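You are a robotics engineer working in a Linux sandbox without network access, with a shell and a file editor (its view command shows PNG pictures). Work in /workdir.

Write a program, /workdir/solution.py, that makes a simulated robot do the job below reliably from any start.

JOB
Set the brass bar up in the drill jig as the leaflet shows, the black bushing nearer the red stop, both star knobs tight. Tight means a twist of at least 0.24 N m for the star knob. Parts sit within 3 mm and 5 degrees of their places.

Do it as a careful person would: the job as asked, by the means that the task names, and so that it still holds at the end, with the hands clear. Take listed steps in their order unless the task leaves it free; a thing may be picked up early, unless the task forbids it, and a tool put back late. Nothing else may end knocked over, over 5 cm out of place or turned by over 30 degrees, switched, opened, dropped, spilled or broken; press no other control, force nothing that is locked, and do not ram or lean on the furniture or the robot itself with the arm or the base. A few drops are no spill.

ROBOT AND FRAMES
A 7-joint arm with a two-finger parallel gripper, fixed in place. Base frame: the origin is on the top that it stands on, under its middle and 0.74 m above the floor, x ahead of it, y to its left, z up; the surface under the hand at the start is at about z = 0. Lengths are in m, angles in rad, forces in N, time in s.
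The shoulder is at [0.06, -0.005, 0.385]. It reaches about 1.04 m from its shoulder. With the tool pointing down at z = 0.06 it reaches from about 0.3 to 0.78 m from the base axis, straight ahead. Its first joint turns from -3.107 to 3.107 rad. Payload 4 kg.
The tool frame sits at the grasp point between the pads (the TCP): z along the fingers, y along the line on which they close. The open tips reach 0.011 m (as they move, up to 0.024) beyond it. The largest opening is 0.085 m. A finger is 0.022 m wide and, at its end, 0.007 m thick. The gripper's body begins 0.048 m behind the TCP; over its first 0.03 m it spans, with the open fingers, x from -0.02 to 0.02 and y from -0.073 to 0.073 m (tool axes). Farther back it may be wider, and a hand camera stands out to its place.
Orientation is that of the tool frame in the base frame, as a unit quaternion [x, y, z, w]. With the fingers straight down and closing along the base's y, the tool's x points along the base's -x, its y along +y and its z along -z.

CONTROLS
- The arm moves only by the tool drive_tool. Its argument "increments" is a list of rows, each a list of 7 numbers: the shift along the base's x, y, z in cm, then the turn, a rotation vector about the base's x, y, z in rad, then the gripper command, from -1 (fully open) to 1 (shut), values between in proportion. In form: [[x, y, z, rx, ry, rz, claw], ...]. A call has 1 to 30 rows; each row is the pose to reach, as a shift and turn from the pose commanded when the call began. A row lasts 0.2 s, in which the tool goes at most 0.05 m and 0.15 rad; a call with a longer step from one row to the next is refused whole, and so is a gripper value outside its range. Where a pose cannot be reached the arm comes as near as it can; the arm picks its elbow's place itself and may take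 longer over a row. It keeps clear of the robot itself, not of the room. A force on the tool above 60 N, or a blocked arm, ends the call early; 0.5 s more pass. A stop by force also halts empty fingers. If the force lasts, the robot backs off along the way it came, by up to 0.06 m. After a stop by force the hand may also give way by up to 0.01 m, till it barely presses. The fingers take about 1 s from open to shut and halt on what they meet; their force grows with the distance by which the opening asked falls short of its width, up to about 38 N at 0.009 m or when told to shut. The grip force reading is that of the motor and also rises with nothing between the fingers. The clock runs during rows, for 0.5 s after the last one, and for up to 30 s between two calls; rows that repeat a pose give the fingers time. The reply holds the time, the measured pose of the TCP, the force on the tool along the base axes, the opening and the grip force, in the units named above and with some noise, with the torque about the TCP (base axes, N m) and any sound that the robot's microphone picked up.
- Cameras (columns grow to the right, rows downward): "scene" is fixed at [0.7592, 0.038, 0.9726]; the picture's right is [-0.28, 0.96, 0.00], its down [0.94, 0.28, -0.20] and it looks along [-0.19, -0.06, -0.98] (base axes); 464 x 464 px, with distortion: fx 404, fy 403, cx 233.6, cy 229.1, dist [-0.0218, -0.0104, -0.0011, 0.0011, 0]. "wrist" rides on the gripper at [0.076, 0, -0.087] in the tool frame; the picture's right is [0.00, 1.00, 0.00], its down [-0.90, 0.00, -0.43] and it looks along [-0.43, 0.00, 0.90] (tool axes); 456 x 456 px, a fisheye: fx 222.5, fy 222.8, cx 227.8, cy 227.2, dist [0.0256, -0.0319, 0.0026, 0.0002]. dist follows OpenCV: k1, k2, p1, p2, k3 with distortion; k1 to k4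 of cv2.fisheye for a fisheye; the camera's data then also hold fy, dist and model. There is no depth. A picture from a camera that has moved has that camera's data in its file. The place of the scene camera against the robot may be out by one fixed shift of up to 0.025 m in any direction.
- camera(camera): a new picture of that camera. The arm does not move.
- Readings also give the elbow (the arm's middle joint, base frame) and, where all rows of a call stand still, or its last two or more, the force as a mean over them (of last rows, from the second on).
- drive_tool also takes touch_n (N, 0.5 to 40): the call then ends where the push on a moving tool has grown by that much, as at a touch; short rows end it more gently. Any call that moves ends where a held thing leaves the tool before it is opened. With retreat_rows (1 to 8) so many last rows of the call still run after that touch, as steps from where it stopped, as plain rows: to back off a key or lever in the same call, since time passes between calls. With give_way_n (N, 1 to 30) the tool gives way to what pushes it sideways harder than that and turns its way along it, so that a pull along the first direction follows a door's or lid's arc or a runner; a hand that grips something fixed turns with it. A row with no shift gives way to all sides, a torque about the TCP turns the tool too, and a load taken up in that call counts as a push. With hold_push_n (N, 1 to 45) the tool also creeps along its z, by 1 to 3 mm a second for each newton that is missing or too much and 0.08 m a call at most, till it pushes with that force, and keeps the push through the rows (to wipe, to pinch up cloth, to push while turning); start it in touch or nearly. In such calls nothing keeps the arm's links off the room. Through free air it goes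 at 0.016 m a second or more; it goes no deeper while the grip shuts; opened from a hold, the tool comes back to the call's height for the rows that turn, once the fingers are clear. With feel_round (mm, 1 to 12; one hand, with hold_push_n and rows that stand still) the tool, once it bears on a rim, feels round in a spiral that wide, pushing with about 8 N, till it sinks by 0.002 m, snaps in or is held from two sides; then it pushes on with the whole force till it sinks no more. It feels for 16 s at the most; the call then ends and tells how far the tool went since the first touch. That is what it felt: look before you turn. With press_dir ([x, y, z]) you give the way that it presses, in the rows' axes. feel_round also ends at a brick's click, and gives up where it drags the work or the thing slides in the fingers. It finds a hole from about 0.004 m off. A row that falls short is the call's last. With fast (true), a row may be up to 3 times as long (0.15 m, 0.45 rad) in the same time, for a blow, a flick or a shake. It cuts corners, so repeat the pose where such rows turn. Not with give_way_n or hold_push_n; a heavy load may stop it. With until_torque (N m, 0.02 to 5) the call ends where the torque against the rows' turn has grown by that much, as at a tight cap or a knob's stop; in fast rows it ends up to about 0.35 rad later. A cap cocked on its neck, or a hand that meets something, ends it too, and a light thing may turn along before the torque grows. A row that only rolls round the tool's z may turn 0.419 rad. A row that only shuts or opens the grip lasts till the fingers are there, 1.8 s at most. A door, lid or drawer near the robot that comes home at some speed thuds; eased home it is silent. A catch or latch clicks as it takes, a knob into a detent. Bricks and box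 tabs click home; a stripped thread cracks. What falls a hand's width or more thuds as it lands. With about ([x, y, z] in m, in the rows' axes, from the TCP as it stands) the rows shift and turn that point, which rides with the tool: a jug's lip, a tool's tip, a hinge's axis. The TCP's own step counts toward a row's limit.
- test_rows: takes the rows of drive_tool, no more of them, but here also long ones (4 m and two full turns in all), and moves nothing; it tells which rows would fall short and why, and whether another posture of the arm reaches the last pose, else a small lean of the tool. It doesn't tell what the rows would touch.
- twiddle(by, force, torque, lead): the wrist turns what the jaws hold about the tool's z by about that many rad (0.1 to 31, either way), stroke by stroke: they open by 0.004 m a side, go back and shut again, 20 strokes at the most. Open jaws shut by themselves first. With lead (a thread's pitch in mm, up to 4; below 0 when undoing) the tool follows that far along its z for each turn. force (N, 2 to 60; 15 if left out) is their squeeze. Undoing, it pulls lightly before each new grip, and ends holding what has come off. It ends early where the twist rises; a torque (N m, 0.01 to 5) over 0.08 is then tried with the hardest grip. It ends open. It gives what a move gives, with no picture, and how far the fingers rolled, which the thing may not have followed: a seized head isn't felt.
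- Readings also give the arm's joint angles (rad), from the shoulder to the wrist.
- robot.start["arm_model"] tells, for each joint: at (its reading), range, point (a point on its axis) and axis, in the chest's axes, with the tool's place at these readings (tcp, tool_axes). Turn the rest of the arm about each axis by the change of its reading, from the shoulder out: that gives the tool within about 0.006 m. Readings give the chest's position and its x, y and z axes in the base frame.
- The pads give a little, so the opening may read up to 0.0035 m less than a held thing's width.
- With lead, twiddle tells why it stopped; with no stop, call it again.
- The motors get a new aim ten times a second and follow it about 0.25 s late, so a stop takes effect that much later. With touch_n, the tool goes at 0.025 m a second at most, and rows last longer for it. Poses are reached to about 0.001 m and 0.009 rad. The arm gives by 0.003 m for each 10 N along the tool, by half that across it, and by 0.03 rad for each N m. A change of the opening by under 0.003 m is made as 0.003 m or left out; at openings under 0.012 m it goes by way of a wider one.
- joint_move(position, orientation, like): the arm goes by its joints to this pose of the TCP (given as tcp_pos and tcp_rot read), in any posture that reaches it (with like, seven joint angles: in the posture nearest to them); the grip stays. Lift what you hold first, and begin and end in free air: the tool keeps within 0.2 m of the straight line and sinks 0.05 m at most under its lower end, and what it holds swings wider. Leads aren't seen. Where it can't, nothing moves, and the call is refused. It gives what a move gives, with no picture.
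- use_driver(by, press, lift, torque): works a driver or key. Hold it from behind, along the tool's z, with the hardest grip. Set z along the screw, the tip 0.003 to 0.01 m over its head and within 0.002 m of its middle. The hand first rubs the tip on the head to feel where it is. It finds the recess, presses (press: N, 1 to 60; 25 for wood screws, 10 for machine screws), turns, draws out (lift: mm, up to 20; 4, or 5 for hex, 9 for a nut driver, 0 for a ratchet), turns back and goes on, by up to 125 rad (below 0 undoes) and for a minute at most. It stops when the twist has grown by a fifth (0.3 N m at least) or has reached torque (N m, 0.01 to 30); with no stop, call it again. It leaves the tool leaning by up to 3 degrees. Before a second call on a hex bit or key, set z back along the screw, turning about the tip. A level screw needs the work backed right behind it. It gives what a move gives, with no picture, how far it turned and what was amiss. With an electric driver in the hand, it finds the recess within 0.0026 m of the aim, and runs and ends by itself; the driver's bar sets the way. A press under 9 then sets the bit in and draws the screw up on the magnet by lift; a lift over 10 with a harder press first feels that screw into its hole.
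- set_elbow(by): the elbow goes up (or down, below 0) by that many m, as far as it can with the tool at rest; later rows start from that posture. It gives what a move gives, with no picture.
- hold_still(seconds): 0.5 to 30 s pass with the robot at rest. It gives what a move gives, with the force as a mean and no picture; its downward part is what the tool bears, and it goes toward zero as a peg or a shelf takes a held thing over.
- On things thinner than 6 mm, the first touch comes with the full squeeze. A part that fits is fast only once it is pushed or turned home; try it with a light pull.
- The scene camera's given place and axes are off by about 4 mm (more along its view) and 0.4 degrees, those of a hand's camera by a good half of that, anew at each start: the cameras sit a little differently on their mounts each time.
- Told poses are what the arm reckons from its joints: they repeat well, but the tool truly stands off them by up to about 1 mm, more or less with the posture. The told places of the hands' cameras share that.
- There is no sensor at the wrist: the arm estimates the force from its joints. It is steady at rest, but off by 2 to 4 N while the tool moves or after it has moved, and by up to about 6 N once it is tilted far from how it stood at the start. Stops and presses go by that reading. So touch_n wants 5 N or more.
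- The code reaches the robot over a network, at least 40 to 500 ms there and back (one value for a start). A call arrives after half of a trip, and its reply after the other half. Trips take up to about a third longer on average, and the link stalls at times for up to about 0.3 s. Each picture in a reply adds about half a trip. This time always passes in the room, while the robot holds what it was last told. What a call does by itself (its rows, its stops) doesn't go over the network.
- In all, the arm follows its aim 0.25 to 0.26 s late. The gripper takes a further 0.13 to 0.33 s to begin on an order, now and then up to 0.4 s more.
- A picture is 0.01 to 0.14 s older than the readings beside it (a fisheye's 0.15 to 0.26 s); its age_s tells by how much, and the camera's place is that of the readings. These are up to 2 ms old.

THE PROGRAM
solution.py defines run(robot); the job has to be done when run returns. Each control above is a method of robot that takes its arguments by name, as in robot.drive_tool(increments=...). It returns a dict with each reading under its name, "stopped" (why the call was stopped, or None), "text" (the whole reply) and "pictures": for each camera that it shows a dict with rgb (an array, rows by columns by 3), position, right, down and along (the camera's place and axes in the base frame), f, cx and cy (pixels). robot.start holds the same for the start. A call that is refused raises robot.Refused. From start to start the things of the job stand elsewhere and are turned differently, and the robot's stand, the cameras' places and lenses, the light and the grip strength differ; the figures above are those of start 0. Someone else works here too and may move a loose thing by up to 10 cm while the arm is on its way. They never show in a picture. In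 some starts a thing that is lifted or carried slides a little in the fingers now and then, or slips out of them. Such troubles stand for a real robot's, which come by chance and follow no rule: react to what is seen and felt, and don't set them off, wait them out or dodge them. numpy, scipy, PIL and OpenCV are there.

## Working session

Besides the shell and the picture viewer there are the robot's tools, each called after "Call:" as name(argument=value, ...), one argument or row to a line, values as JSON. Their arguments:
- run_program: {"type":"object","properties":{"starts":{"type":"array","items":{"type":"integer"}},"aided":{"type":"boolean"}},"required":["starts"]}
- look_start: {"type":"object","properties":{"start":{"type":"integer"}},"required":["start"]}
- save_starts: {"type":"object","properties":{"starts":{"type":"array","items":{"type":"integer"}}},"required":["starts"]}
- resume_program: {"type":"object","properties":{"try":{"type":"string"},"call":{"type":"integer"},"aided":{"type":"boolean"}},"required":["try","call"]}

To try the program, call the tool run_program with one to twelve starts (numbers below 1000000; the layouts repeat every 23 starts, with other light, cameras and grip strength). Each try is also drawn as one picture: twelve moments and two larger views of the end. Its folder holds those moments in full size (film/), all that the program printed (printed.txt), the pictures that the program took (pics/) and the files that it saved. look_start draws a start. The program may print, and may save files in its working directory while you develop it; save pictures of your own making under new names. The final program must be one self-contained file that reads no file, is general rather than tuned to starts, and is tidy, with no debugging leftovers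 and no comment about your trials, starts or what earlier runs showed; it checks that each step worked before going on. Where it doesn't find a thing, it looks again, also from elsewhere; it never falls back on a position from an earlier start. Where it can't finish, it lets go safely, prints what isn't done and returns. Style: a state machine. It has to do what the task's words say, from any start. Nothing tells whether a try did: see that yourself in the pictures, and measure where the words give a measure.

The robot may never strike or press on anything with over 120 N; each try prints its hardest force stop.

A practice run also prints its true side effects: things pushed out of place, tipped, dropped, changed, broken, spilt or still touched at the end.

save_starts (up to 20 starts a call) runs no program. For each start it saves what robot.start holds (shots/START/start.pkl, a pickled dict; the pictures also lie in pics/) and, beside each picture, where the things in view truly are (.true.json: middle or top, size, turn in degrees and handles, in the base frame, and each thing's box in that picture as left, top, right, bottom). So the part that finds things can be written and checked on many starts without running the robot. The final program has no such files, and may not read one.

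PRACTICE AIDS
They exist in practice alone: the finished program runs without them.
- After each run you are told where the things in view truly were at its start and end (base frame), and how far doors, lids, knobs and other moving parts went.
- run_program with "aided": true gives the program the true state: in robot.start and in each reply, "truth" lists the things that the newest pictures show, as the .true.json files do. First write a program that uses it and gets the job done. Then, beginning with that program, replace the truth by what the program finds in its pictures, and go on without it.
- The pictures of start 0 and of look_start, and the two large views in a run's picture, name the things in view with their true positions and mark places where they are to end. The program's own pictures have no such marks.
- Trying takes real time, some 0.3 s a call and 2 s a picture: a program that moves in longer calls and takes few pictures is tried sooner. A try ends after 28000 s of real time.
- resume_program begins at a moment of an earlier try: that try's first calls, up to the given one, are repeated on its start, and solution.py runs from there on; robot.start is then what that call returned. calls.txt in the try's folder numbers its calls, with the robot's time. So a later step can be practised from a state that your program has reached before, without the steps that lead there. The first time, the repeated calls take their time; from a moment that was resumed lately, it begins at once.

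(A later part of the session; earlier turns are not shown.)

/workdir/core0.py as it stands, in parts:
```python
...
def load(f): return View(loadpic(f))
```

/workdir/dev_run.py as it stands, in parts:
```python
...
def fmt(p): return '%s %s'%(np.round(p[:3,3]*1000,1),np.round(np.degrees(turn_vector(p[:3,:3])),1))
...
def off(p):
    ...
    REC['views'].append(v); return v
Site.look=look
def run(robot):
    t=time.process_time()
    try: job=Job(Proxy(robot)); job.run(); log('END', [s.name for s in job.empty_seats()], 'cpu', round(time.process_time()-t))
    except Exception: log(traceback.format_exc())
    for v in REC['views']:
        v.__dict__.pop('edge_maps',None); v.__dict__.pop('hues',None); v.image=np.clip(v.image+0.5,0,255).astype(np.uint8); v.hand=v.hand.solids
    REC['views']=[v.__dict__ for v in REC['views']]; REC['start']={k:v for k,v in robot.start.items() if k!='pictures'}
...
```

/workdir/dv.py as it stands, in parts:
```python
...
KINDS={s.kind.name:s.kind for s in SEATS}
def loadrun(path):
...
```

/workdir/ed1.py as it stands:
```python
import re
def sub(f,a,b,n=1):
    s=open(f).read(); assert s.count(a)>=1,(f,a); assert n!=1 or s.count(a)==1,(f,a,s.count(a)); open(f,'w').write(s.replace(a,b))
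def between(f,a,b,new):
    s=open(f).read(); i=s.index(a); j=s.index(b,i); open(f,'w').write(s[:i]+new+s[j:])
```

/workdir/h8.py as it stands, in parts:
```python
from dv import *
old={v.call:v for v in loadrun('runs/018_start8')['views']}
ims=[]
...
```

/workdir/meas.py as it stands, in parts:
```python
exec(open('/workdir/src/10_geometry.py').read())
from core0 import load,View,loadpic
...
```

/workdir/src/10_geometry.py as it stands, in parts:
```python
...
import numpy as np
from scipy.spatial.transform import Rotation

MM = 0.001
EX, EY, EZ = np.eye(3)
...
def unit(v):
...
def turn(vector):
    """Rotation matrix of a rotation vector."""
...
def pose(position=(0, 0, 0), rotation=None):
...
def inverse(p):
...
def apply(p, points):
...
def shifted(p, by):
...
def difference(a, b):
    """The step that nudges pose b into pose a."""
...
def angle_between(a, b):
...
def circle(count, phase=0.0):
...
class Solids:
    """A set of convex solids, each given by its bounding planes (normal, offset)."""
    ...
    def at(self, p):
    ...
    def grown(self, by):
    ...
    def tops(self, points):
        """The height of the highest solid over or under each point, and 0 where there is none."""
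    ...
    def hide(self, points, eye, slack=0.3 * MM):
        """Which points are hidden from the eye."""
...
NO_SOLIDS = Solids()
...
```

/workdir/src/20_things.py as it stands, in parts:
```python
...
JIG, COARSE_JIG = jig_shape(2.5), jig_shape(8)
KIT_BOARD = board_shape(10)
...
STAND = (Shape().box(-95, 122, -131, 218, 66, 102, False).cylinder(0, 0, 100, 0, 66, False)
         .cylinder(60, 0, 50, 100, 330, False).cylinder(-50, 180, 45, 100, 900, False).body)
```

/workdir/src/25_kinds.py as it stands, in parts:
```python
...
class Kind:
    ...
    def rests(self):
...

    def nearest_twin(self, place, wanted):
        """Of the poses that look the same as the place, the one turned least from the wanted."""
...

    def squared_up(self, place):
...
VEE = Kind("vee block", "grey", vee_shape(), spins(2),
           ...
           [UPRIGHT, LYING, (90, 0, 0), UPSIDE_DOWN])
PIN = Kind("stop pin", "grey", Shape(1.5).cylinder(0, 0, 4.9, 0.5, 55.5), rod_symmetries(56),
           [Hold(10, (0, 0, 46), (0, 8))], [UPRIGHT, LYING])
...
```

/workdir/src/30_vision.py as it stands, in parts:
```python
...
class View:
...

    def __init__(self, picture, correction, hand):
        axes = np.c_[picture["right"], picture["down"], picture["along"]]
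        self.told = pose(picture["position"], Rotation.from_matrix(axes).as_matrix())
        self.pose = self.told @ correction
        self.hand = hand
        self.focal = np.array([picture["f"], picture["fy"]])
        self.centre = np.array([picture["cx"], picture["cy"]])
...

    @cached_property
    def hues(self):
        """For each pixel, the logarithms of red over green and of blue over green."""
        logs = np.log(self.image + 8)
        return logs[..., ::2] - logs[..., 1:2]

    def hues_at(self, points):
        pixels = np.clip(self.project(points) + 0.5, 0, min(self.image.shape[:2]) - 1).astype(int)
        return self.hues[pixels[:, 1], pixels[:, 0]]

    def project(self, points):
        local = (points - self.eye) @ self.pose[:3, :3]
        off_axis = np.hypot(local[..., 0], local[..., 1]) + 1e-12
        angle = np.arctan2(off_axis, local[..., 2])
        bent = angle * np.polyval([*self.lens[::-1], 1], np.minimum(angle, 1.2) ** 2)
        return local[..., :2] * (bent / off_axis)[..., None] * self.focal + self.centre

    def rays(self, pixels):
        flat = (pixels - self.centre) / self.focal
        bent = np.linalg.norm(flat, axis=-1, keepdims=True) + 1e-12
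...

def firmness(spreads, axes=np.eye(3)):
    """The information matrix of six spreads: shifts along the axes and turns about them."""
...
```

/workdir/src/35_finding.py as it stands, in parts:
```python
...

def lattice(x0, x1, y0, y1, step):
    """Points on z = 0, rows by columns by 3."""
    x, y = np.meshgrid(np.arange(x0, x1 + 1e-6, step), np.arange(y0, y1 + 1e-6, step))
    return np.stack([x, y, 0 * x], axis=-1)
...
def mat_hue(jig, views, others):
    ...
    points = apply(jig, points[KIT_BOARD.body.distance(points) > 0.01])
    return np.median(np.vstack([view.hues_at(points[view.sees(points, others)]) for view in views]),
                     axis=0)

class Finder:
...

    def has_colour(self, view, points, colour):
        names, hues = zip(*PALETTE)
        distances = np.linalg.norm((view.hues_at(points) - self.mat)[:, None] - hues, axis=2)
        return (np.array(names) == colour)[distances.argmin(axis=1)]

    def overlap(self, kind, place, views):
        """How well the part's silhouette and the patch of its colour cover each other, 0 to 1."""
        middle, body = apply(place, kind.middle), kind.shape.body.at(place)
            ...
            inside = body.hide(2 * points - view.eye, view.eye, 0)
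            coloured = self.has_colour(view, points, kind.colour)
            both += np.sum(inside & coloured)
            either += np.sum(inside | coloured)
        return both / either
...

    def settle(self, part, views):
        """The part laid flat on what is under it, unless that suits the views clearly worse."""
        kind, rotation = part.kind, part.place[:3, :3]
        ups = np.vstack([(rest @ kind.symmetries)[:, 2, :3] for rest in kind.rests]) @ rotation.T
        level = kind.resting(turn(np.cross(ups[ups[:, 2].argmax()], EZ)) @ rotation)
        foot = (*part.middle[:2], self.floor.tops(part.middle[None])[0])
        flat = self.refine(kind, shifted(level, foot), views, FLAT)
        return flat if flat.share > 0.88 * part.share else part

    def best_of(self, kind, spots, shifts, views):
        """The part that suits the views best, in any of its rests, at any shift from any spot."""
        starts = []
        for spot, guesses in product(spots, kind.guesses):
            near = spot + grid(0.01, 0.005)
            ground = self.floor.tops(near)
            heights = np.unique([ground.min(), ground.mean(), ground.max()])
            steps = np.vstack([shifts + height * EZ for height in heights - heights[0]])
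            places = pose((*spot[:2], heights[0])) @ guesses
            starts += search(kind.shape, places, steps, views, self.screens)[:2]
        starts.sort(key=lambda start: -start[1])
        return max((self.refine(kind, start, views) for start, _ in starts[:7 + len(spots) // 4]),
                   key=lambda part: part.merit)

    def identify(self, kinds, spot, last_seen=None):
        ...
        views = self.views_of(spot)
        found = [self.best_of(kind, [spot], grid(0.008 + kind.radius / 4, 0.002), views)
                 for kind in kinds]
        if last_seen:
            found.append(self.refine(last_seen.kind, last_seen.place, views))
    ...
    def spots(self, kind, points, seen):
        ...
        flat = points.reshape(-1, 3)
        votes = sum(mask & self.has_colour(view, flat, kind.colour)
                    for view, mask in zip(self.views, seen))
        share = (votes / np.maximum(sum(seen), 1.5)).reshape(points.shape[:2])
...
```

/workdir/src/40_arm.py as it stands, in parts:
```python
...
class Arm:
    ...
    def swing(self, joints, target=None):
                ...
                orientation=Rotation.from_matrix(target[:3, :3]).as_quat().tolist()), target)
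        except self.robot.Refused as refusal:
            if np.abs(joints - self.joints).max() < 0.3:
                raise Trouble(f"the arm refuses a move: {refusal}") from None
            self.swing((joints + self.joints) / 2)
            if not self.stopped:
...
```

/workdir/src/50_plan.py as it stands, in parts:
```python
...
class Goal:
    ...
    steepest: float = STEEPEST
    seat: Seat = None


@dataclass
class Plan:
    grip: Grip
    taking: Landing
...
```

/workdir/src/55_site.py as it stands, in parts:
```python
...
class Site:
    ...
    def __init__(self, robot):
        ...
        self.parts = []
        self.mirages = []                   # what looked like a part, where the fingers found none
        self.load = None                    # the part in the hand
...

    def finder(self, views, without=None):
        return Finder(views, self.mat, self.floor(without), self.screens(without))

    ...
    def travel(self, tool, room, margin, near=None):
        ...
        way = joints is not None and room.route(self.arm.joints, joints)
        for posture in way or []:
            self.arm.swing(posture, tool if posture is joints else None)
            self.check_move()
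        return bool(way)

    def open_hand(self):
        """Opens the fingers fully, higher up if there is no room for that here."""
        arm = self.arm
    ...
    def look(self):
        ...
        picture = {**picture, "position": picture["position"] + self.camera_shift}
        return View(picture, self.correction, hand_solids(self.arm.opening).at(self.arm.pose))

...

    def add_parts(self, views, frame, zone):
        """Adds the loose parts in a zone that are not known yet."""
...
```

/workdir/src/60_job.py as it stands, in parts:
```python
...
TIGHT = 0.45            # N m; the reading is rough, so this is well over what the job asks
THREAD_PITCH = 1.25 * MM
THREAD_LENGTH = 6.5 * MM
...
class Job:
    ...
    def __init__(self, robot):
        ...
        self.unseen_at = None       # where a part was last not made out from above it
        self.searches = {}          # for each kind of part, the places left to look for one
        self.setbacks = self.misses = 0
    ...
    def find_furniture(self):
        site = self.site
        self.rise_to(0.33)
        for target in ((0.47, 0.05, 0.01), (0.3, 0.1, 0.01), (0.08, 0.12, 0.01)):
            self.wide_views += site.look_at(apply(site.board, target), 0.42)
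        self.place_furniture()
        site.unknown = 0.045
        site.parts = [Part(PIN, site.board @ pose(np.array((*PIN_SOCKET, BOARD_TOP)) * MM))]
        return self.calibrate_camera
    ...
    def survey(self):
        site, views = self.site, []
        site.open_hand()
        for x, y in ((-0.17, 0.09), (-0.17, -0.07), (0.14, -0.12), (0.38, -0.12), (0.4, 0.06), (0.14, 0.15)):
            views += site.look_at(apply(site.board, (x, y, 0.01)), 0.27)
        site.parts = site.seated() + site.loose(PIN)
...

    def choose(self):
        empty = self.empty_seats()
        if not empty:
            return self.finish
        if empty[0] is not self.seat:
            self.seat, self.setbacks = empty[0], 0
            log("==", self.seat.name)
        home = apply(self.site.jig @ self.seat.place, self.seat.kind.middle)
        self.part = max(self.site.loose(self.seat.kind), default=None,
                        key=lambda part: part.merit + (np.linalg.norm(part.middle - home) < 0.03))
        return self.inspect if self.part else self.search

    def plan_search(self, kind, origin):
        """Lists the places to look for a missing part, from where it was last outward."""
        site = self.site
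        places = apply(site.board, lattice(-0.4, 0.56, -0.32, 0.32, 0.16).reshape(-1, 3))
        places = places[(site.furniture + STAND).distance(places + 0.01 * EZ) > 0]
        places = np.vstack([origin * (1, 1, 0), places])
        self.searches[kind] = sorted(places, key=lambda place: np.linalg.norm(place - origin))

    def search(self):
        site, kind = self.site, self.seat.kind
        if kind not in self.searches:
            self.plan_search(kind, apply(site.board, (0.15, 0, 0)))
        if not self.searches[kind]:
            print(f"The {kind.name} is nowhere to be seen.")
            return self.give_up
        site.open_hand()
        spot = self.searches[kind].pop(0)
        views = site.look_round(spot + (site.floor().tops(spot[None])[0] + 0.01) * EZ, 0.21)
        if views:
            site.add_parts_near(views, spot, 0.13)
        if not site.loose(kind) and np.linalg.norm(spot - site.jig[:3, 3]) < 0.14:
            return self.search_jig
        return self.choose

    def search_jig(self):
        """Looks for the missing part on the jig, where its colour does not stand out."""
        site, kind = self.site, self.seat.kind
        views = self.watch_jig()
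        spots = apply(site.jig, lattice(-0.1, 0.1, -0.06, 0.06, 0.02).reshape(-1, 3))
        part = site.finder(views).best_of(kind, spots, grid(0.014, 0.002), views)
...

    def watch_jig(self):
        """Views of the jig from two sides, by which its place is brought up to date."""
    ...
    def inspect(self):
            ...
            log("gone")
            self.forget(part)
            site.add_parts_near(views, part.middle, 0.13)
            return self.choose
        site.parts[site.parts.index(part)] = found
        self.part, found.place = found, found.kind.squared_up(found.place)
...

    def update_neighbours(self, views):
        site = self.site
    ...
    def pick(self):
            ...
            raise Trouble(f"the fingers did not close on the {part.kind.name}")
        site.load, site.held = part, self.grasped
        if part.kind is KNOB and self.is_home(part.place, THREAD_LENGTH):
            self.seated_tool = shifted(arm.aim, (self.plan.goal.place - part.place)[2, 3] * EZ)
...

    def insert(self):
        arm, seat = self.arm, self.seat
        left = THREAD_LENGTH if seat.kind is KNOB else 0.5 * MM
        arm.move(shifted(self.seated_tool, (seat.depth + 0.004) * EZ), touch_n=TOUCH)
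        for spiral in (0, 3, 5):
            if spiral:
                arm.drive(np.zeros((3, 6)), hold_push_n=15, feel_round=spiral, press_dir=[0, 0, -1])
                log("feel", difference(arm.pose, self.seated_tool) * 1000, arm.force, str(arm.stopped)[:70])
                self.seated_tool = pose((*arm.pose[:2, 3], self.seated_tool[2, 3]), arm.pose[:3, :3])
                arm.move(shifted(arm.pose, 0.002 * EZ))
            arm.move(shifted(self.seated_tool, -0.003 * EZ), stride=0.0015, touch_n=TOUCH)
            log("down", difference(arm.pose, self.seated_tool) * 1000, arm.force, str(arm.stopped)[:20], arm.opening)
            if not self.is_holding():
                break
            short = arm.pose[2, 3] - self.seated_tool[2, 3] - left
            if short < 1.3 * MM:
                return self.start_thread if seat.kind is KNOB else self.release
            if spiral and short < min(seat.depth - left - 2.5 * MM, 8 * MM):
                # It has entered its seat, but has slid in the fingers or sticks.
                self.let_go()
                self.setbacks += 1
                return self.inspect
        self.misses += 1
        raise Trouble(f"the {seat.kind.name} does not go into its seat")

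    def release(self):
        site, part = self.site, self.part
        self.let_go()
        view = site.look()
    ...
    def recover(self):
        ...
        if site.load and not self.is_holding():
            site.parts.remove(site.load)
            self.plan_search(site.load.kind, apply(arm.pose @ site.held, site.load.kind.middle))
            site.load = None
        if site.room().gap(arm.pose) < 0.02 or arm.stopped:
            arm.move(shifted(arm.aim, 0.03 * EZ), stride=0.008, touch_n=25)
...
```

```bash
cd /workdir; export OMP_NUM_THREADS=1 OPENBLAS_NUM_THREADS=1; cp -r src src_018; cat > ed2.py <<'E'
from ed1 import *
J='src/60_job.py'; P='src/50_plan.py'; S='src/55_site.py'; K='src/25_kinds.py'; V='src/30_vision.py'; F='src/35_finding.py'; A='src/40_arm.py'
# kinds
sub(K,'''    def nearest_twin(self''','''    @cached_property
    def attitudes(self):
        """Poses with its middle at the origin: those at rest, and between them ones at any slant."""
        step = np.clip(0.009 / self.radius, 0.2, 0.5)
        kept = np.vstack(self.guesses)[:, :3, :3]
        for rotation in Rotation.random(2000, 0).as_matrix():
            traces = np.einsum("aij,bij->ab", kept, rotation @ self.symmetries[:, :3, :3])
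            if traces.max() < 1 + 2 * np.cos(step):
                kept = np.vstack([kept, [rotation]])
        return np.array([pose(-rotation @ self.middle, rotation) for rotation in kept])

    def levelled(self, place):
        """The place, turned about the part's middle into the nearest of its rests."""
        ups = np.vstack([(rest @ self.symmetries)[:, 2, :3] for rest in self.rests]) @ place[:3, :3].T
        up = ups[ups[:, 2].argmax()]
        rotation = turn(unit(np.cross(up, EZ)) * angle_between(up, EZ)) @ place[:3, :3]
        return pose(apply(place, self.middle) - rotation @ self.middle, rotation)

    def nearest_twin(self''')
sub(K,'''    seat: Seat = None

    @property
    def middle''','''    seat: Seat = None
    inspected: bool = False     # seen from close by
    certain: bool = False       # known to be there by more than its colour and edges

    @property
    def middle''')
# vision
sub(V,'''    def __init__(self, picture, correction, hand):
''','''    def __init__(self, picture, correction, arm):
''')
sub(V,"        self.hand = hand\n","""        self.tool, self.joints = arm.pose, arm.joints
        self.hand = hand_solids(arm.opening).at(arm.pose)
""")
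sub(V,'''    def hues_at(self, points):
        pixels = np.clip(self.project(points) + 0.5, 0, min(self.image.shape[:2]) - 1).astype(int)
        return self.hues[pixels[:, 1], pixels[:, 0]]
''','''    def sample(self, picture, points):
        """The values that a picture like this one has where the points show."""
        pixels = np.clip(self.project(points) + 0.5, 0, min(self.image.shape[:2]) - 1).astype(int)
        return picture[pixels[:, 1], pixels[:, 0]]
''')
sub(V,'''def firmness(spreads''','''class RepeatedView(View):
    """A view from the same place as an earlier one. What is stale has been moved knowingly."""

    def __init__(self, view, earlier, stale):
        self.__dict__.update(view.__dict__)
        self.stale = stale
        rays = self.rays(np.dstack(np.indices(self.image.shape[:2])[::-1]))
        ground = self.eye + rays * (self.eye[2] - 0.02) / np.maximum(-rays[..., 2:], 0.3)
        before = cv2.remap(earlier.image, earlier.project(ground).astype(np.float32), None, cv2.INTER_LINEAR)
        lit = before.mean(axis=2) > 40
        before *= np.median((self.image[lit] + 1) / (before[lit] + 1), axis=0)
        cross = cv2.getStructuringElement(cv2.MORPH_CROSS, (3, 3))
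        excess = np.maximum(self.image - cv2.dilate(before, cross), cv2.erode(before, cross) - self.image)
        changed = excess.max(axis=2) > 0.1 * (before.mean(axis=2) + 25)
        changed = cv2.morphologyEx(changed.astype(np.uint8), cv2.MORPH_CLOSE, np.ones((3, 3)))
        self.changed = cv2.morphologyEx(changed, cv2.MORPH_OPEN, cross)
        self.edge_maps = self.edge_maps * cv2.dilate(self.changed, np.ones((5, 5)))

    def is_stale(self, points):
        return self.stale.hide(2 * points - self.eye, self.eye)


def firmness(spreads''')
# finding
sub(F,"view.hues_at(points[view.sees(points, others)]) for view in views]),\n                     axis=0)","view.sample(view.hues, points[view.sees(points, others)])\n                                for view in views]), axis=0)")
sub(F,'''    def has_colour(self, view, points, colour):
        names, hues = zip(*PALETTE)
        distances = np.linalg.norm((view.hues_at(points) - self.mat)[:, None] - hues, axis=2)
        return (np.array(names) == colour)[distances.argmin(axis=1)]
''','''    def marks(self, kind, view, points):
        """Which points show where the picture has the kind's colour."""
        names, hues = zip(*PALETTE)
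        distances = np.linalg.norm((view.sample(view.hues, points) - self.mat)[:, None] - hues, axis=2)
        return (np.array(names) == kind.colour)[distances.argmin(axis=1)]
''')
sub(F,"the patch of its colour cover each other","the marked patch cover each other")
sub(F,"coloured = self.has_colour(view, points, kind.colour)","marked = self.marks(kind, view, points)")
sub(F,"inside & coloured","inside & marked"); sub(F,"inside | coloured","inside | marked")
sub(F,"""        votes = sum(mask & self.has_colour(view, flat, kind.colour)
                    for view, mask in zip(self.views, seen))""","""        votes = sum(mask & self.marks(kind, view, flat) for view, mask in zip(self.views, seen))""")
between(F,"    def settle(self","    def best_of(",'''    def settle(self, part, views):
        """The part laid flat, unless it may be propped up and that suits the views clearly better."""
        kind, level = part.kind, part.kind.levelled(part.place)
        skin = apply(level, kind.skin)
        drop = skin[:, 2].min() - self.floor.tops(part.middle[None])[0]
        flat = self.refine(kind, shifted(level, -drop * EZ), views, FLAT)
        may_be_propped = np.ptp(self.screens.tops(skin)) > MM
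        return part if may_be_propped and flat.share < 0.88 * part.share else flat

''')
sub(F,'''    def best_of(self, kind, spots, shifts, views):
        """The part that suits the views best, in any of its rests, at any shift from any spot."""
        starts = []
        for spot, guesses in product(spots, kind.guesses):
            near = spot + grid(0.01, 0.005)
            ground = self.floor.tops(near)
            heights = np.unique([ground.min(), ground.mean(), ground.max()])
            steps = np.vstack([shifts + height * EZ for height in heights - heights[0]])
            places = pose((*spot[:2], heights[0])) @ guesses
            starts += search(kind.shape, places, steps, views, self.screens)[:2]
        starts.sort(key=lambda start: -start[1])
        return max((self.refine(kind, start, views) for start, _ in starts[:7 + len(spots) // 4]),
                   key=lambda part: part.merit)
''','''    def best_of(self, kind, starts, views):
        starts = sorted(starts, key=lambda start: -start[1])[:7]
        return max((self.refine(kind, start, views) for start, _ in starts), key=lambda part: part.merit)

    def resting_near(self, kind, spot, views):
        """The part of this kind, in any of its rests, that suits the views best near the spot."""
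        ground = self.floor.tops(spot + grid(0.01, 0.005))
        heights = np.unique([ground.min(), ground.mean(), ground.max()])
        shifts = grid(0.008 + kind.radius / 4, 0.002, heights - heights[0])
        foot = pose((*spot[:2], heights[0]))
        starts = [start for guesses in kind.guesses
                  for start in search(kind.shape, foot @ guesses, shifts, views, self.screens)[:2]]
        return self.best_of(kind, starts, views)
''')
sub(F,'''        found = [self.best_of(kind, [spot], grid(0.008 + kind.radius / 4, 0.002), views)
                 for kind in kinds]
''','''        found = [self.resting_near(kind, spot, views) for kind in kinds]
''')
open(F,'a').write('''

class ChangeFinder(Finder):
    """Finds a part in repeated views by what has changed, whatever its colour and its slant."""

    def marks(self, kind, view, points):
        return (view.sample(view.changed, points) > 0) & ~view.is_stale(points)

    def changed_points(self, frame, zone):
        """The points in space that show as changed from nearly every side that they are seen from."""
        layer = apply(frame, lattice(*zone, self.CELL).reshape(-1, 3))
        points = np.vstack([layer + height * EZ for height in np.arange(self.CELL, 0.12, self.CELL)])
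        points = points[sum(view.sample(view.changed, points) for view in self.views) >= 2]
        seen = [view.sees(points, self.screens) & ~view.is_stale(points) for view in self.views]
        votes = sum(mask * view.sample(view.changed, points) for view, mask in zip(self.views, seen))
        return points[(votes >= 2) & (votes > 0.7 * sum(seen))]

    def find(self, kind, frame, zone):
        """The part of this kind that best explains one of the largest changes, or None."""
        points, found = self.changed_points(frame, zone), []
        shifts = grid(0.008, 0.002, np.arange(-0.012, 0.009, 0.002))
        while len(points) >= 5 and len(found) < 4 and all(part.merit < 0.3 for part in found):
            crowds = KDTree(points).query_ball_point(points, kind.radius, return_length=True)
            spot = points[crowds.argmax()]
            for _ in range(3):
                near = np.linalg.norm(points - spot, axis=1) < kind.radius + 0.005
                spot = points[near].mean(axis=0)
            views, points = self.views_of(spot), points[~near]
            starts = search(kind.shape, pose(spot) @ kind.attitudes, shifts, views, self.screens)
            found.append(self.settle(self.best_of(kind, starts, views), views))
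        log("changes", [(round(p.share, 2), round(p.merit, 2), off(p)) for p in found])
        return max((part for part in found if part.merit > self.LEAST_MERIT),
                   key=lambda part: part.merit, default=None)
''')
sub('src/00_head.py',"from scipy.spatial.transform","from scipy.spatial import KDTree\nfrom scipy.spatial.transform") if 'from scipy.spatial.transform' in open('src/00_head.py').read() else sub('src/10_geometry.py',"from scipy.spatial.transform","from scipy.spatial import KDTree\nfrom scipy.spatial.transform")
# arm
sub(A,'''        except self.robot.Refused as refusal:
            if np.abs(joints - self.joints).max() < 0.3:
                raise Trouble(f"the arm refuses a move: {refusal}") from None
''','''        except self.robot.Refused:
            if np.abs(joints - self.joints).max() < 0.3:
                raise
''')
# site
sub(S,'''        for posture in way or []:
            self.arm.swing(posture, tool if posture is joints else None)
            self.check_move()
''','''        for posture in way or []:
            try:
                self.arm.swing(posture, tool if posture is joints else None)
            except self.robot.Refused:
                return False
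            self.check_move()
''')
sub(S,"hand_solids(self.arm.opening).at(self.arm.pose))","self.arm)")
sub(S,"""        self.mirages = []""","""        self.memories = {}                  # views of the bench and of the jig, with the parts in them
        self.mirages = []""")
sub(S,'''    def add_parts(self''','''    def remember(self, name, views):
        self.memories[name] = views, [Part(part.kind, part.place.copy()) for part in self.parts]

    def repeat_views(self):
        """Takes the remembered views again."""
        repeated = []
        for views, parts in self.memories.values():
            stale = [part for these, those in ((parts, self.parts), (self.parts, parts)) for part in these
                     if all(np.linalg.norm(part.middle - other.middle) > 0.004 for other in those)]
            for earlier in views:
                if self.travel(earlier.tool, self.room(), 0.005, earlier.joints):
                    repeated.append(RepeatedView(self.look(), earlier, self.bodies(stale).grown(4 * MM)))
        return repeated

    def add_parts(self''')
sub(S,'''    def finder(self, views, without=None):
        return Finder(views''','''    def finder(self, views, without=None, sort=Finder):
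        return sort(views''')
# job
sub(J,"BOARD_TOP)) * MM))]","BOARD_TOP)) * MM), certain=True)]")
sub(J,"""        site.unknown = 0
        return self.choose""","""        site.remember("bench", views)
        site.unknown = 0
        return self.choose""")
between(J,"    def choose(self):","    def watch_jig(self):",'''    def choose(self):
        site, empty = self.site, self.empty_seats()
        if not empty:
            return self.finish
        if empty[0] is not self.seat:
            self.seat, self.setbacks = empty[0], 0
            log("==", self.seat.name)
            site.remember("jig", self.watch_jig())
        kind = self.seat.kind
        home = apply(site.jig @ self.seat.place, kind.middle)
        self.part = max(site.loose(kind), default=None,
                        key=lambda part: part.merit + (np.linalg.norm(part.middle - home) < 0.03))
        if self.part:
            return self.inspect
        if kind in self.lost:
            return self.compare
        doubtful = [part for part in site.loose() if part.kind in lookalikes(kind) and not part.inspected]
        self.part = min(doubtful, key=lambda part: part.merit, default=None)
        return self.inspect if self.part else self.search

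    def forget(self, part, last_place):
        """Drops a part from what is known. If it really was there, it is sought from there."""
        self.site.parts.remove(part)
        if part.certain or part.merit > 0.25:
            self.lost.add(part.kind)
            self.plan_search(part.kind, last_place)

    def plan_search(self, kind, origin):
        """Lists the places to look for a missing part, from where it was last outward."""
        site = self.site
        places = apply(site.board, lattice(-0.32, 0.48, -0.24, 0.24, 0.16).reshape(-1, 3))
        places = places[(site.furniture + STAND).distance(places + 0.01 * EZ) > 0]
        places = np.vstack([origin * (1, 1, 0), places])
        self.searches[kind] = sorted(places, key=lambda place: np.linalg.norm(place - origin))

    def compare(self):
        """Looks for a lost part by what has changed on the bench."""
        site, kind = self.site, self.seat.kind
        self.lost.remove(kind)
        self.rise_to(0.13)
        site.open_hand()
        part = site.finder(site.repeat_views(), sort=ChangeFinder).find(kind, site.board, PARTS_ZONE)
        if part and not site.is_mirage(part):
            part.certain = True
            site.parts.append(part)
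        return self.choose

    def search(self):
        site, kind = self.site, self.seat.kind
        if kind not in self.searches:
            self.plan_search(kind, apply(site.board, (0.15, 0, 0)))
        if not self.searches[kind]:
            print(f"The {kind.name} is nowhere to be seen.")
            return self.give_up
        site.open_hand()
        spot = self.searches[kind].pop(0)
        views = site.look_round(spot + (site.floor().tops(spot[None])[0] + 0.01) * EZ, 0.21)
        if views:
            site.add_parts_near(views, spot, 0.13)
        return self.choose

''')
sub(J,"""        site = self.site
        for distance in (0.15, 0.26):""","""        site = self.site
        site.open_hand()
        for distance in (0.15, 0.26):""")
sub(J,"""        site.open_hand()
        views = self.watch_jig()
        for part in site.seated""","""        views = self.watch_jig()
        for part in site.seated""")
sub(J,"self.forget(part)","self.forget(part, part.middle)",0)
between(J,"        site.parts[site.parts.index(part)] = found","    def update_neighbours",'''        found.place, found.inspected, found.certain = found.kind.squared_up(found.place), True, part.certain
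        self.part = site.parts[site.parts.index(part)] = found
        self.update_neighbours(views)
        if found.kind is not self.seat.kind:
            return self.choose
        if np.linalg.norm(found.middle - part.middle) > 0.015:
            raise Trouble(f"the {part.kind.name} is not where it seemed to be")
        if found.kind is not KNOB and self.is_home(found.place):
            found.seat = self.seat
            return self.choose
        return self.plan_grasp

    def recognise(self, part, views):
        """What close views show where the part was last seen, or None."""
        finder, kind = self.site.finder(views, part), part.kind
        if kind is not PIN:
            kinds = [kind] if part.certain else [other for other in lookalikes(kind) if other is not PIN]
            found = finder.identify(kinds, part.middle, part)
        elif part.place[2, 2] ** 2 > 0.98:      # it mirrors what is round it, and may be in a socket
            found = finder.refine(PIN, PIN.levelled(part.place), views, FLAT)
        else:
            found = finder.settle(finder.refine(PIN, part.place, views), views)
        log("inspect", found.kind.name, fmt(inverse(self.site.board) @ found.place), round(found.share, 2), round(found.merit, 2), off(found))
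        if found.merit > Finder.LEAST_MERIT or part.certain and found.share > LEAST_SHARE:
            return found
        return None

''')
sub(J,"""        self.searches = {} ""","""        self.lost = set()           # the kinds of which a part has gone since it was seen
        self.searches = {} """)
sub(J,"""        site.load, site.held = part, self.grasped
""","""        site.load, site.held, part.certain = part, self.grasped, part.kind is PIN
""")
sub(J,"""            site.parts.remove(site.load)
            self.plan_search(site.load.kind, apply(arm.pose @ site.held, site.load.kind.middle))
            site.load = None
""","""            part, site.load = site.load, None
            last_place = apply(arm.pose @ site.held, part.kind.middle)
            if np.linalg.norm((last_place - part.middle)[:2]) > 0.02:
                part.certain = True
                self.forget(part, last_place)
""")
between(J,"    def insert(self):","    def release(self):",'''    def insert(self):
        """Lowers the part till it bears. If that is on a rim, tries again a little to the side."""
        arm, seat = self.arm, self.seat
        left = THREAD_LENGTH if seat.kind is KNOB else 0.5 * MM
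        level = hand_pose((0, 0, 0), -EZ, np.cross(arm.pose[:3, 1], -EZ))
        for aside in apply(level, PROBES):
            tool = shifted(self.seated_tool, aside)
            arm.move(shifted(tool, (seat.depth + 0.006) * EZ), touch_n=TOUCH)
            for force in (TOUCH, 2 * TOUCH):
                arm.move(shifted(tool, -0.003 * force / TOUCH * EZ), stride=0.0015, touch_n=force)
                log("down", (aside * 1000).round(1), difference(arm.pose, tool) * 1000, arm.force, str(arm.stopped)[:20], arm.opening)
                if not self.is_holding():
                    raise Trouble(f"the {seat.kind.name} has slipped out")
                short = arm.pose[2, 3] - tool[2, 3] - left
                if short < 1.3 * MM:
                    self.seated_tool = tool
                    return self.start_thread if seat.kind is KNOB else self.release
                if short > min(seat.depth - left - 2.5 * MM, 8 * MM):
                    break
            else:       # it has entered its seat, but has slid in the fingers or sticks
                self.let_go()
                self.setbacks += 1
                return self.inspect
            arm.move(shifted(arm.aim, 0.009 * EZ))
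        self.misses += 1
        raise Trouble(f"the {seat.kind.name} does not go into its seat")

''')
sub(J,"THREAD_PITCH = ","PROBES = MM * np.vstack([(0, 0, 0), 2 * circle(6)[[0, 3, 1, 4, 2, 5]], (4, 0, 0), (-4, 0, 0)])\nTHREAD_PITCH = ")
sub(F,"\n\ndef lattice(","""

def lookalikes(kind):
    return next(group for group in LOOKALIKES if kind in group)


def lattice(""")
E
python ed2.py; cat > dev_drop.py <<'E'

RNG=np.random.default_rng(int(time.time())); DROP=0.3; MISS=0.25
_carry=Job.carry; _insert=Job.insert
def carry(self):
    arm,site=self.arm,self.site
    if self.setbacks<3 and RNG.random()<(0.7 if self.part.kind is PIN and not self.setbacks else DROP):
        leaving=self.plan.leaving; room=site.room(); j=room.posture(shifted(leaving.hover,0.022*EZ),0,leaving.joints)
        way=j is not None and room.route(arm.joints,j)
        if way:
            pts=[arm.joints]+way; L=np.cumsum([0]+[np.abs(b-a)[:6].max() for a,b in zip(pts,pts[1:])]); s=min(1,RNG.uniform(0.1,1.25))*L[-1]*0.999
            for i in range(1,len(pts)):
                if L[i]<s: arm.swing(pts[i])
                else: arm.swing(pts[i-1]+(pts[i]-pts[i-1])*(s-L[i-1])/(L[i]-L[i-1])); break
            log('INJECT drop at',apply(inverse(site.jig),apply(arm.pose@site.held,self.part.kind.middle))*1000)
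            arm.set_opening(self.plan.grip.width+0.006); arm.set_opening(0)
            raise Trouble('injected drop of the '+self.part.kind.name)
    return _carry(self)
def insert(self):
    if RNG.random()<MISS:
        a=RNG.uniform(0,6.28); e=np.array([np.cos(a),np.sin(a),0])*RNG.uniform(1.5,2.8)*MM; log('INJECT miss',e*1000); self.seated_tool=shifted(self.seated_tool,e)
    return _insert(self)
Job.carry=carry; Job.insert=insert
E
sed -i "s/v.__dict__.pop('hues',None);/v.__dict__.pop('hues',None); v.__dict__.pop('memo',None);/" dev_run.py
python - <<'E'
s=open('/workdir/dev_run.py').read()
s=s.replace("Site.look=look","""Site.look=look
_rv=RepeatedView.__init__
def rv(self,view,earlier,stale):
    view.earlier_call=earlier.call; view.stale_solids=stale.solids; _rv(self,view,earlier,stale)
RepeatedView.__init__=rv""")
open('/workdir/dev_run.py','w').write(s)
E
sh mk.sh "dev_run.py dev_drop.py"; python - <<'E'
from dv import *
t=time.time()
for k in KINDS.values(): print(k.name,len(k.attitudes),round(time.time()-t,1))
log=lambda *a:print(*a); off=lambda p:fmt(p.place)
import builtins; builtins.log=log; builtins.off=off
R=loadrun('runs/018_start8')['views']; old={v.call:v for v in R}; last=[v for v in R if v.call<131][-1]
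corr=inverse(last.told)@last.pose
parts=[Part(KINDS[n],p,seat=None if s is None else SEATS[s]) for n,p,s in last.parts if n!='stop pin']
then=[Part(KINDS[n],p) for n,p,s in [v for v in R if v.state=='inspect'][0].parts]
stale=sum((p.body for p in parts if p.seat),NO_SOLIDS)+sum((p.body for p in then if p.kind in(VEE,PIN)),NO_SOLIDS)
vs=[]
for v in loadrun('runs/021_start8')['views']:
    e=old[int(v.state[3:])]; v.pose=shifted(v.told,(e.told[:3,3]-apply(e.tool,CAMERA_MOUNT[:3,3]))*0)@corr; e.pose=e.told@corr
    vs.append(RepeatedView(v,e,stale.grown(0.004)))
floor=KIT_BOARD.body.at(last.board)+JIG.body.at(last.jig)+sum((p.body for p in parts if p.seat),NO_SOLIDS)
f=ChangeFinder(vs,last.mat,floor,floor+sum((p.body for p in parts if not p.seat),NO_SOLIDS)+(Solids(last.furniture)+STAND).grown(0.006))
t=time.time(); print(len(f.changed_points(last.board,PARTS_ZONE)),time.time()-t); p=f.find(PIN,last.board,PARTS_ZONE); print(p.middle,time.time()-t)
E
```

```text
2195 solution.py
vee block 573 0.1
stop pin 51 0.1
brass bar 130 0.2
bushing plate 1122 0.3
black drill bushing 66 0.4
gold drill bushing 66 0.4
star knob 152 0.5
807 3.699639081954956
changes [(np.float64(0.43), np.float64(0.35), '[ 552.  -153.9    4.9] [-120.9   12.9  120.9]')]
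[ 0.52 -0.15  0.  ] 7.734160661697388
```

```bash
cd /workdir && ls && wc -l src/*.py && cat mk.sh dev_run.py dev_drop.py
```

```text
cal10.npy
core0.py
crop.py
dev_aided.py
dev_collect.py
dev_drop.py
dev_rev.py
dev_run.py
dv.py
ed1.py
ed2.py
h1.py
h2.py
h3.py
h4.pkl
h4.py
h5.py
h6.py
h7.py
h8.py
kin0.py
lib0.py
m1.py
m2.py
m3.py
m4.py
meas.py
mk.sh
mont.py
o.png
pics
rect.py
runs
shots
slides.py
solution.py
src
src_018
start0
t1.py
t2.py
t3.py
t4.py
t5.py
t6.py
t7.py
t8.py
tr.py
tw.py
u1.py
u10.py
u2.py
u3.py
u4.py
u5.py
u6.py
u7.py
u8.py
u9.py
v
v1.py
v2.py
v3.py
v4.py
v5.py
     6 src/00_head.py
   211 src/10_geometry.py
    82 src/20_things.py
   170 src/25_kinds.py
   222 src/30_vision.py
   197 src/35_finding.py
   269 src/40_arm.py
   188 src/50_plan.py
   163 src/55_site.py
   621 src/60_job.py
  2129 total
cd /workdir && cat src/[0-9]*.py ${1:-dev_run.py} > solution.py && python -c "import solution" && wc -l solution.py


import pickle, time, traceback
np.set_printoptions(precision=1, suppress=True, linewidth=200, legacy='1.25')
def fmt(p): return '%s %s'%(np.round(p[:3,3]*1000,1),np.round(np.degrees(turn_vector(p[:3,:3])),1))
REC=dict(views=[],calls=[],lines=[]); CLOCK=[0]; TRUTH=[[]]; STATE=['']
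def log(*a):
    if a[0]=='--': STATE[0]=a[1]; return
    REC['lines'].append('%d|%.0f %s: '%(len(REC['calls']),CLOCK[0],STATE[0])+' '.join(str(x) for x in a))
def off(p):
    T=[t for t in TRUTH[0] if t['name']==p.kind.name and 'centre' in t]
    if not T: return '?'
    t=min(T,key=lambda t:np.linalg.norm(t['centre']-p.middle)); return 'T%s/%s'%(np.round((p.middle-t['centre'])*1000,1),t['tilt'])
class Proxy:
    def __init__(s,r): s.r=r; s.start=r.start; s.Refused=r.Refused; s.all={}; s.note(r.start)
    def note(s,r):
        CLOCK[0]=r.get('time',CLOCK[0])
        if r.get('truth'):
            s.last=r['truth']; names={t['name'] for t in r['truth']}
            keep=[t for t in TRUTH[0] if 'centre' in t and (t['name'] not in names or (t['name'] in('vee block','star knob') and sum(u['name']==t['name'] for u in r['truth'])<2 and all(np.linalg.norm(np.subtract(u['centre'],t['centre']))>0.02 for u in r['truth'] if u['name']==t['name'])))]
            TRUTH[0]=r['truth']+keep
    def __getattr__(s,n):
        def f(**k):
            r=getattr(s.r,n)(**k); s.note(r); REC['calls'].append((n,k,{a:b for a,b in r.items() if a not in('pictures','truth')})); return r
        return f
_look=Site.look
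def look(self):
    v=_look(self); v.state=STATE[0]; v.call=len(REC['calls']); v.tool=self.arm.pose; v.opening=self.arm.opening; v.truth=getattr(self.robot,'last',None)
    v.jig=self.jig; v.board=self.board; v.held=self.held if self.load else None; v.load=self.load and self.load.kind.name; v.mat=self.mat; v.furniture=self.furniture.solids
    v.parts=[(p.kind.name,p.place,p.seat and SEATS.index(p.seat)) if p.seat else (p.kind.name,p.place,None) for p in self.parts]
    REC['views'].append(v); return v
Site.look=look
_rv=RepeatedView.__init__
def rv(self,view,earlier,stale):
    view.earlier_call=earlier.call; view.stale_solids=stale.solids; _rv(self,view,earlier,stale)
RepeatedView.__init__=rv
def run(robot):
    t=time.process_time()
    try: job=Job(Proxy(robot)); job.run(); log('END', [s.name for s in job.empty_seats()], 'cpu', round(time.process_time()-t))
    except Exception: log(traceback.format_exc())
    for v in REC['views']:
        v.__dict__.pop('edge_maps',None); v.__dict__.pop('hues',None); v.__dict__.pop('memo',None); v.image=np.clip(v.image+0.5,0,255).astype(np.uint8); v.hand=v.hand.solids
    REC['views']=[v.__dict__ for v in REC['views']]; REC['start']={k:v for k,v in robot.start.items() if k!='pictures'}
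    pickle.dump(REC,open('data.pkl','wb')); open('log.txt','w').write('\n'.join(REC['lines'])+'\n'); print(REC['lines'][-1][-300:])

RNG=np.random.default_rng(int(time.time())); DROP=0.3; MISS=0.25
_carry=Job.carry; _insert=Job.insert
def carry(self):
    arm,site=self.arm,self.site
    if self.setbacks<3 and RNG.random()<(0.7 if self.part.kind is PIN and not self.setbacks else DROP):
        leaving=self.plan.leaving; room=site.room(); j=room.posture(shifted(leaving.hover,0.022*EZ),0,leaving.joints)
        way=j is not None and room.route(arm.joints,j)
        if way:
            pts=[arm.joints]+way; L=np.cumsum([0]+[np.abs(b-a)[:6].max() for a,b in zip(pts,pts[1:])]); s=min(1,RNG.uniform(0.1,1.25))*L[-1]*0.999
            for i in range(1,len(pts)):
                if L[i]<s: arm.swing(pts[i])
                else: arm.swing(pts[i-1]+(pts[i]-pts[i-1])*(s-L[i-1])/(L[i]-L[i-1])); break
            log('INJECT drop at',apply(inverse(site.jig),apply(arm.pose@site.held,self.part.kind.middle))*1000)
            arm.set_opening(self.plan.grip.width+0.006); arm.set_opening(0)
            raise Trouble('injected drop of the '+self.part.kind.name)
    return _carry(self)
def insert(self):
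    if RNG.random()<MISS:
        a=RNG.uniform(0,6.28); e=np.array([np.cos(a),np.sin(a),0])*RNG.uniform(1.5,2.8)*MM; log('INJECT miss',e*1000); self.seated_tool=shifted(self.seated_tool,e)
    return _insert(self)
Job.carry=carry; Job.insert=insert
```

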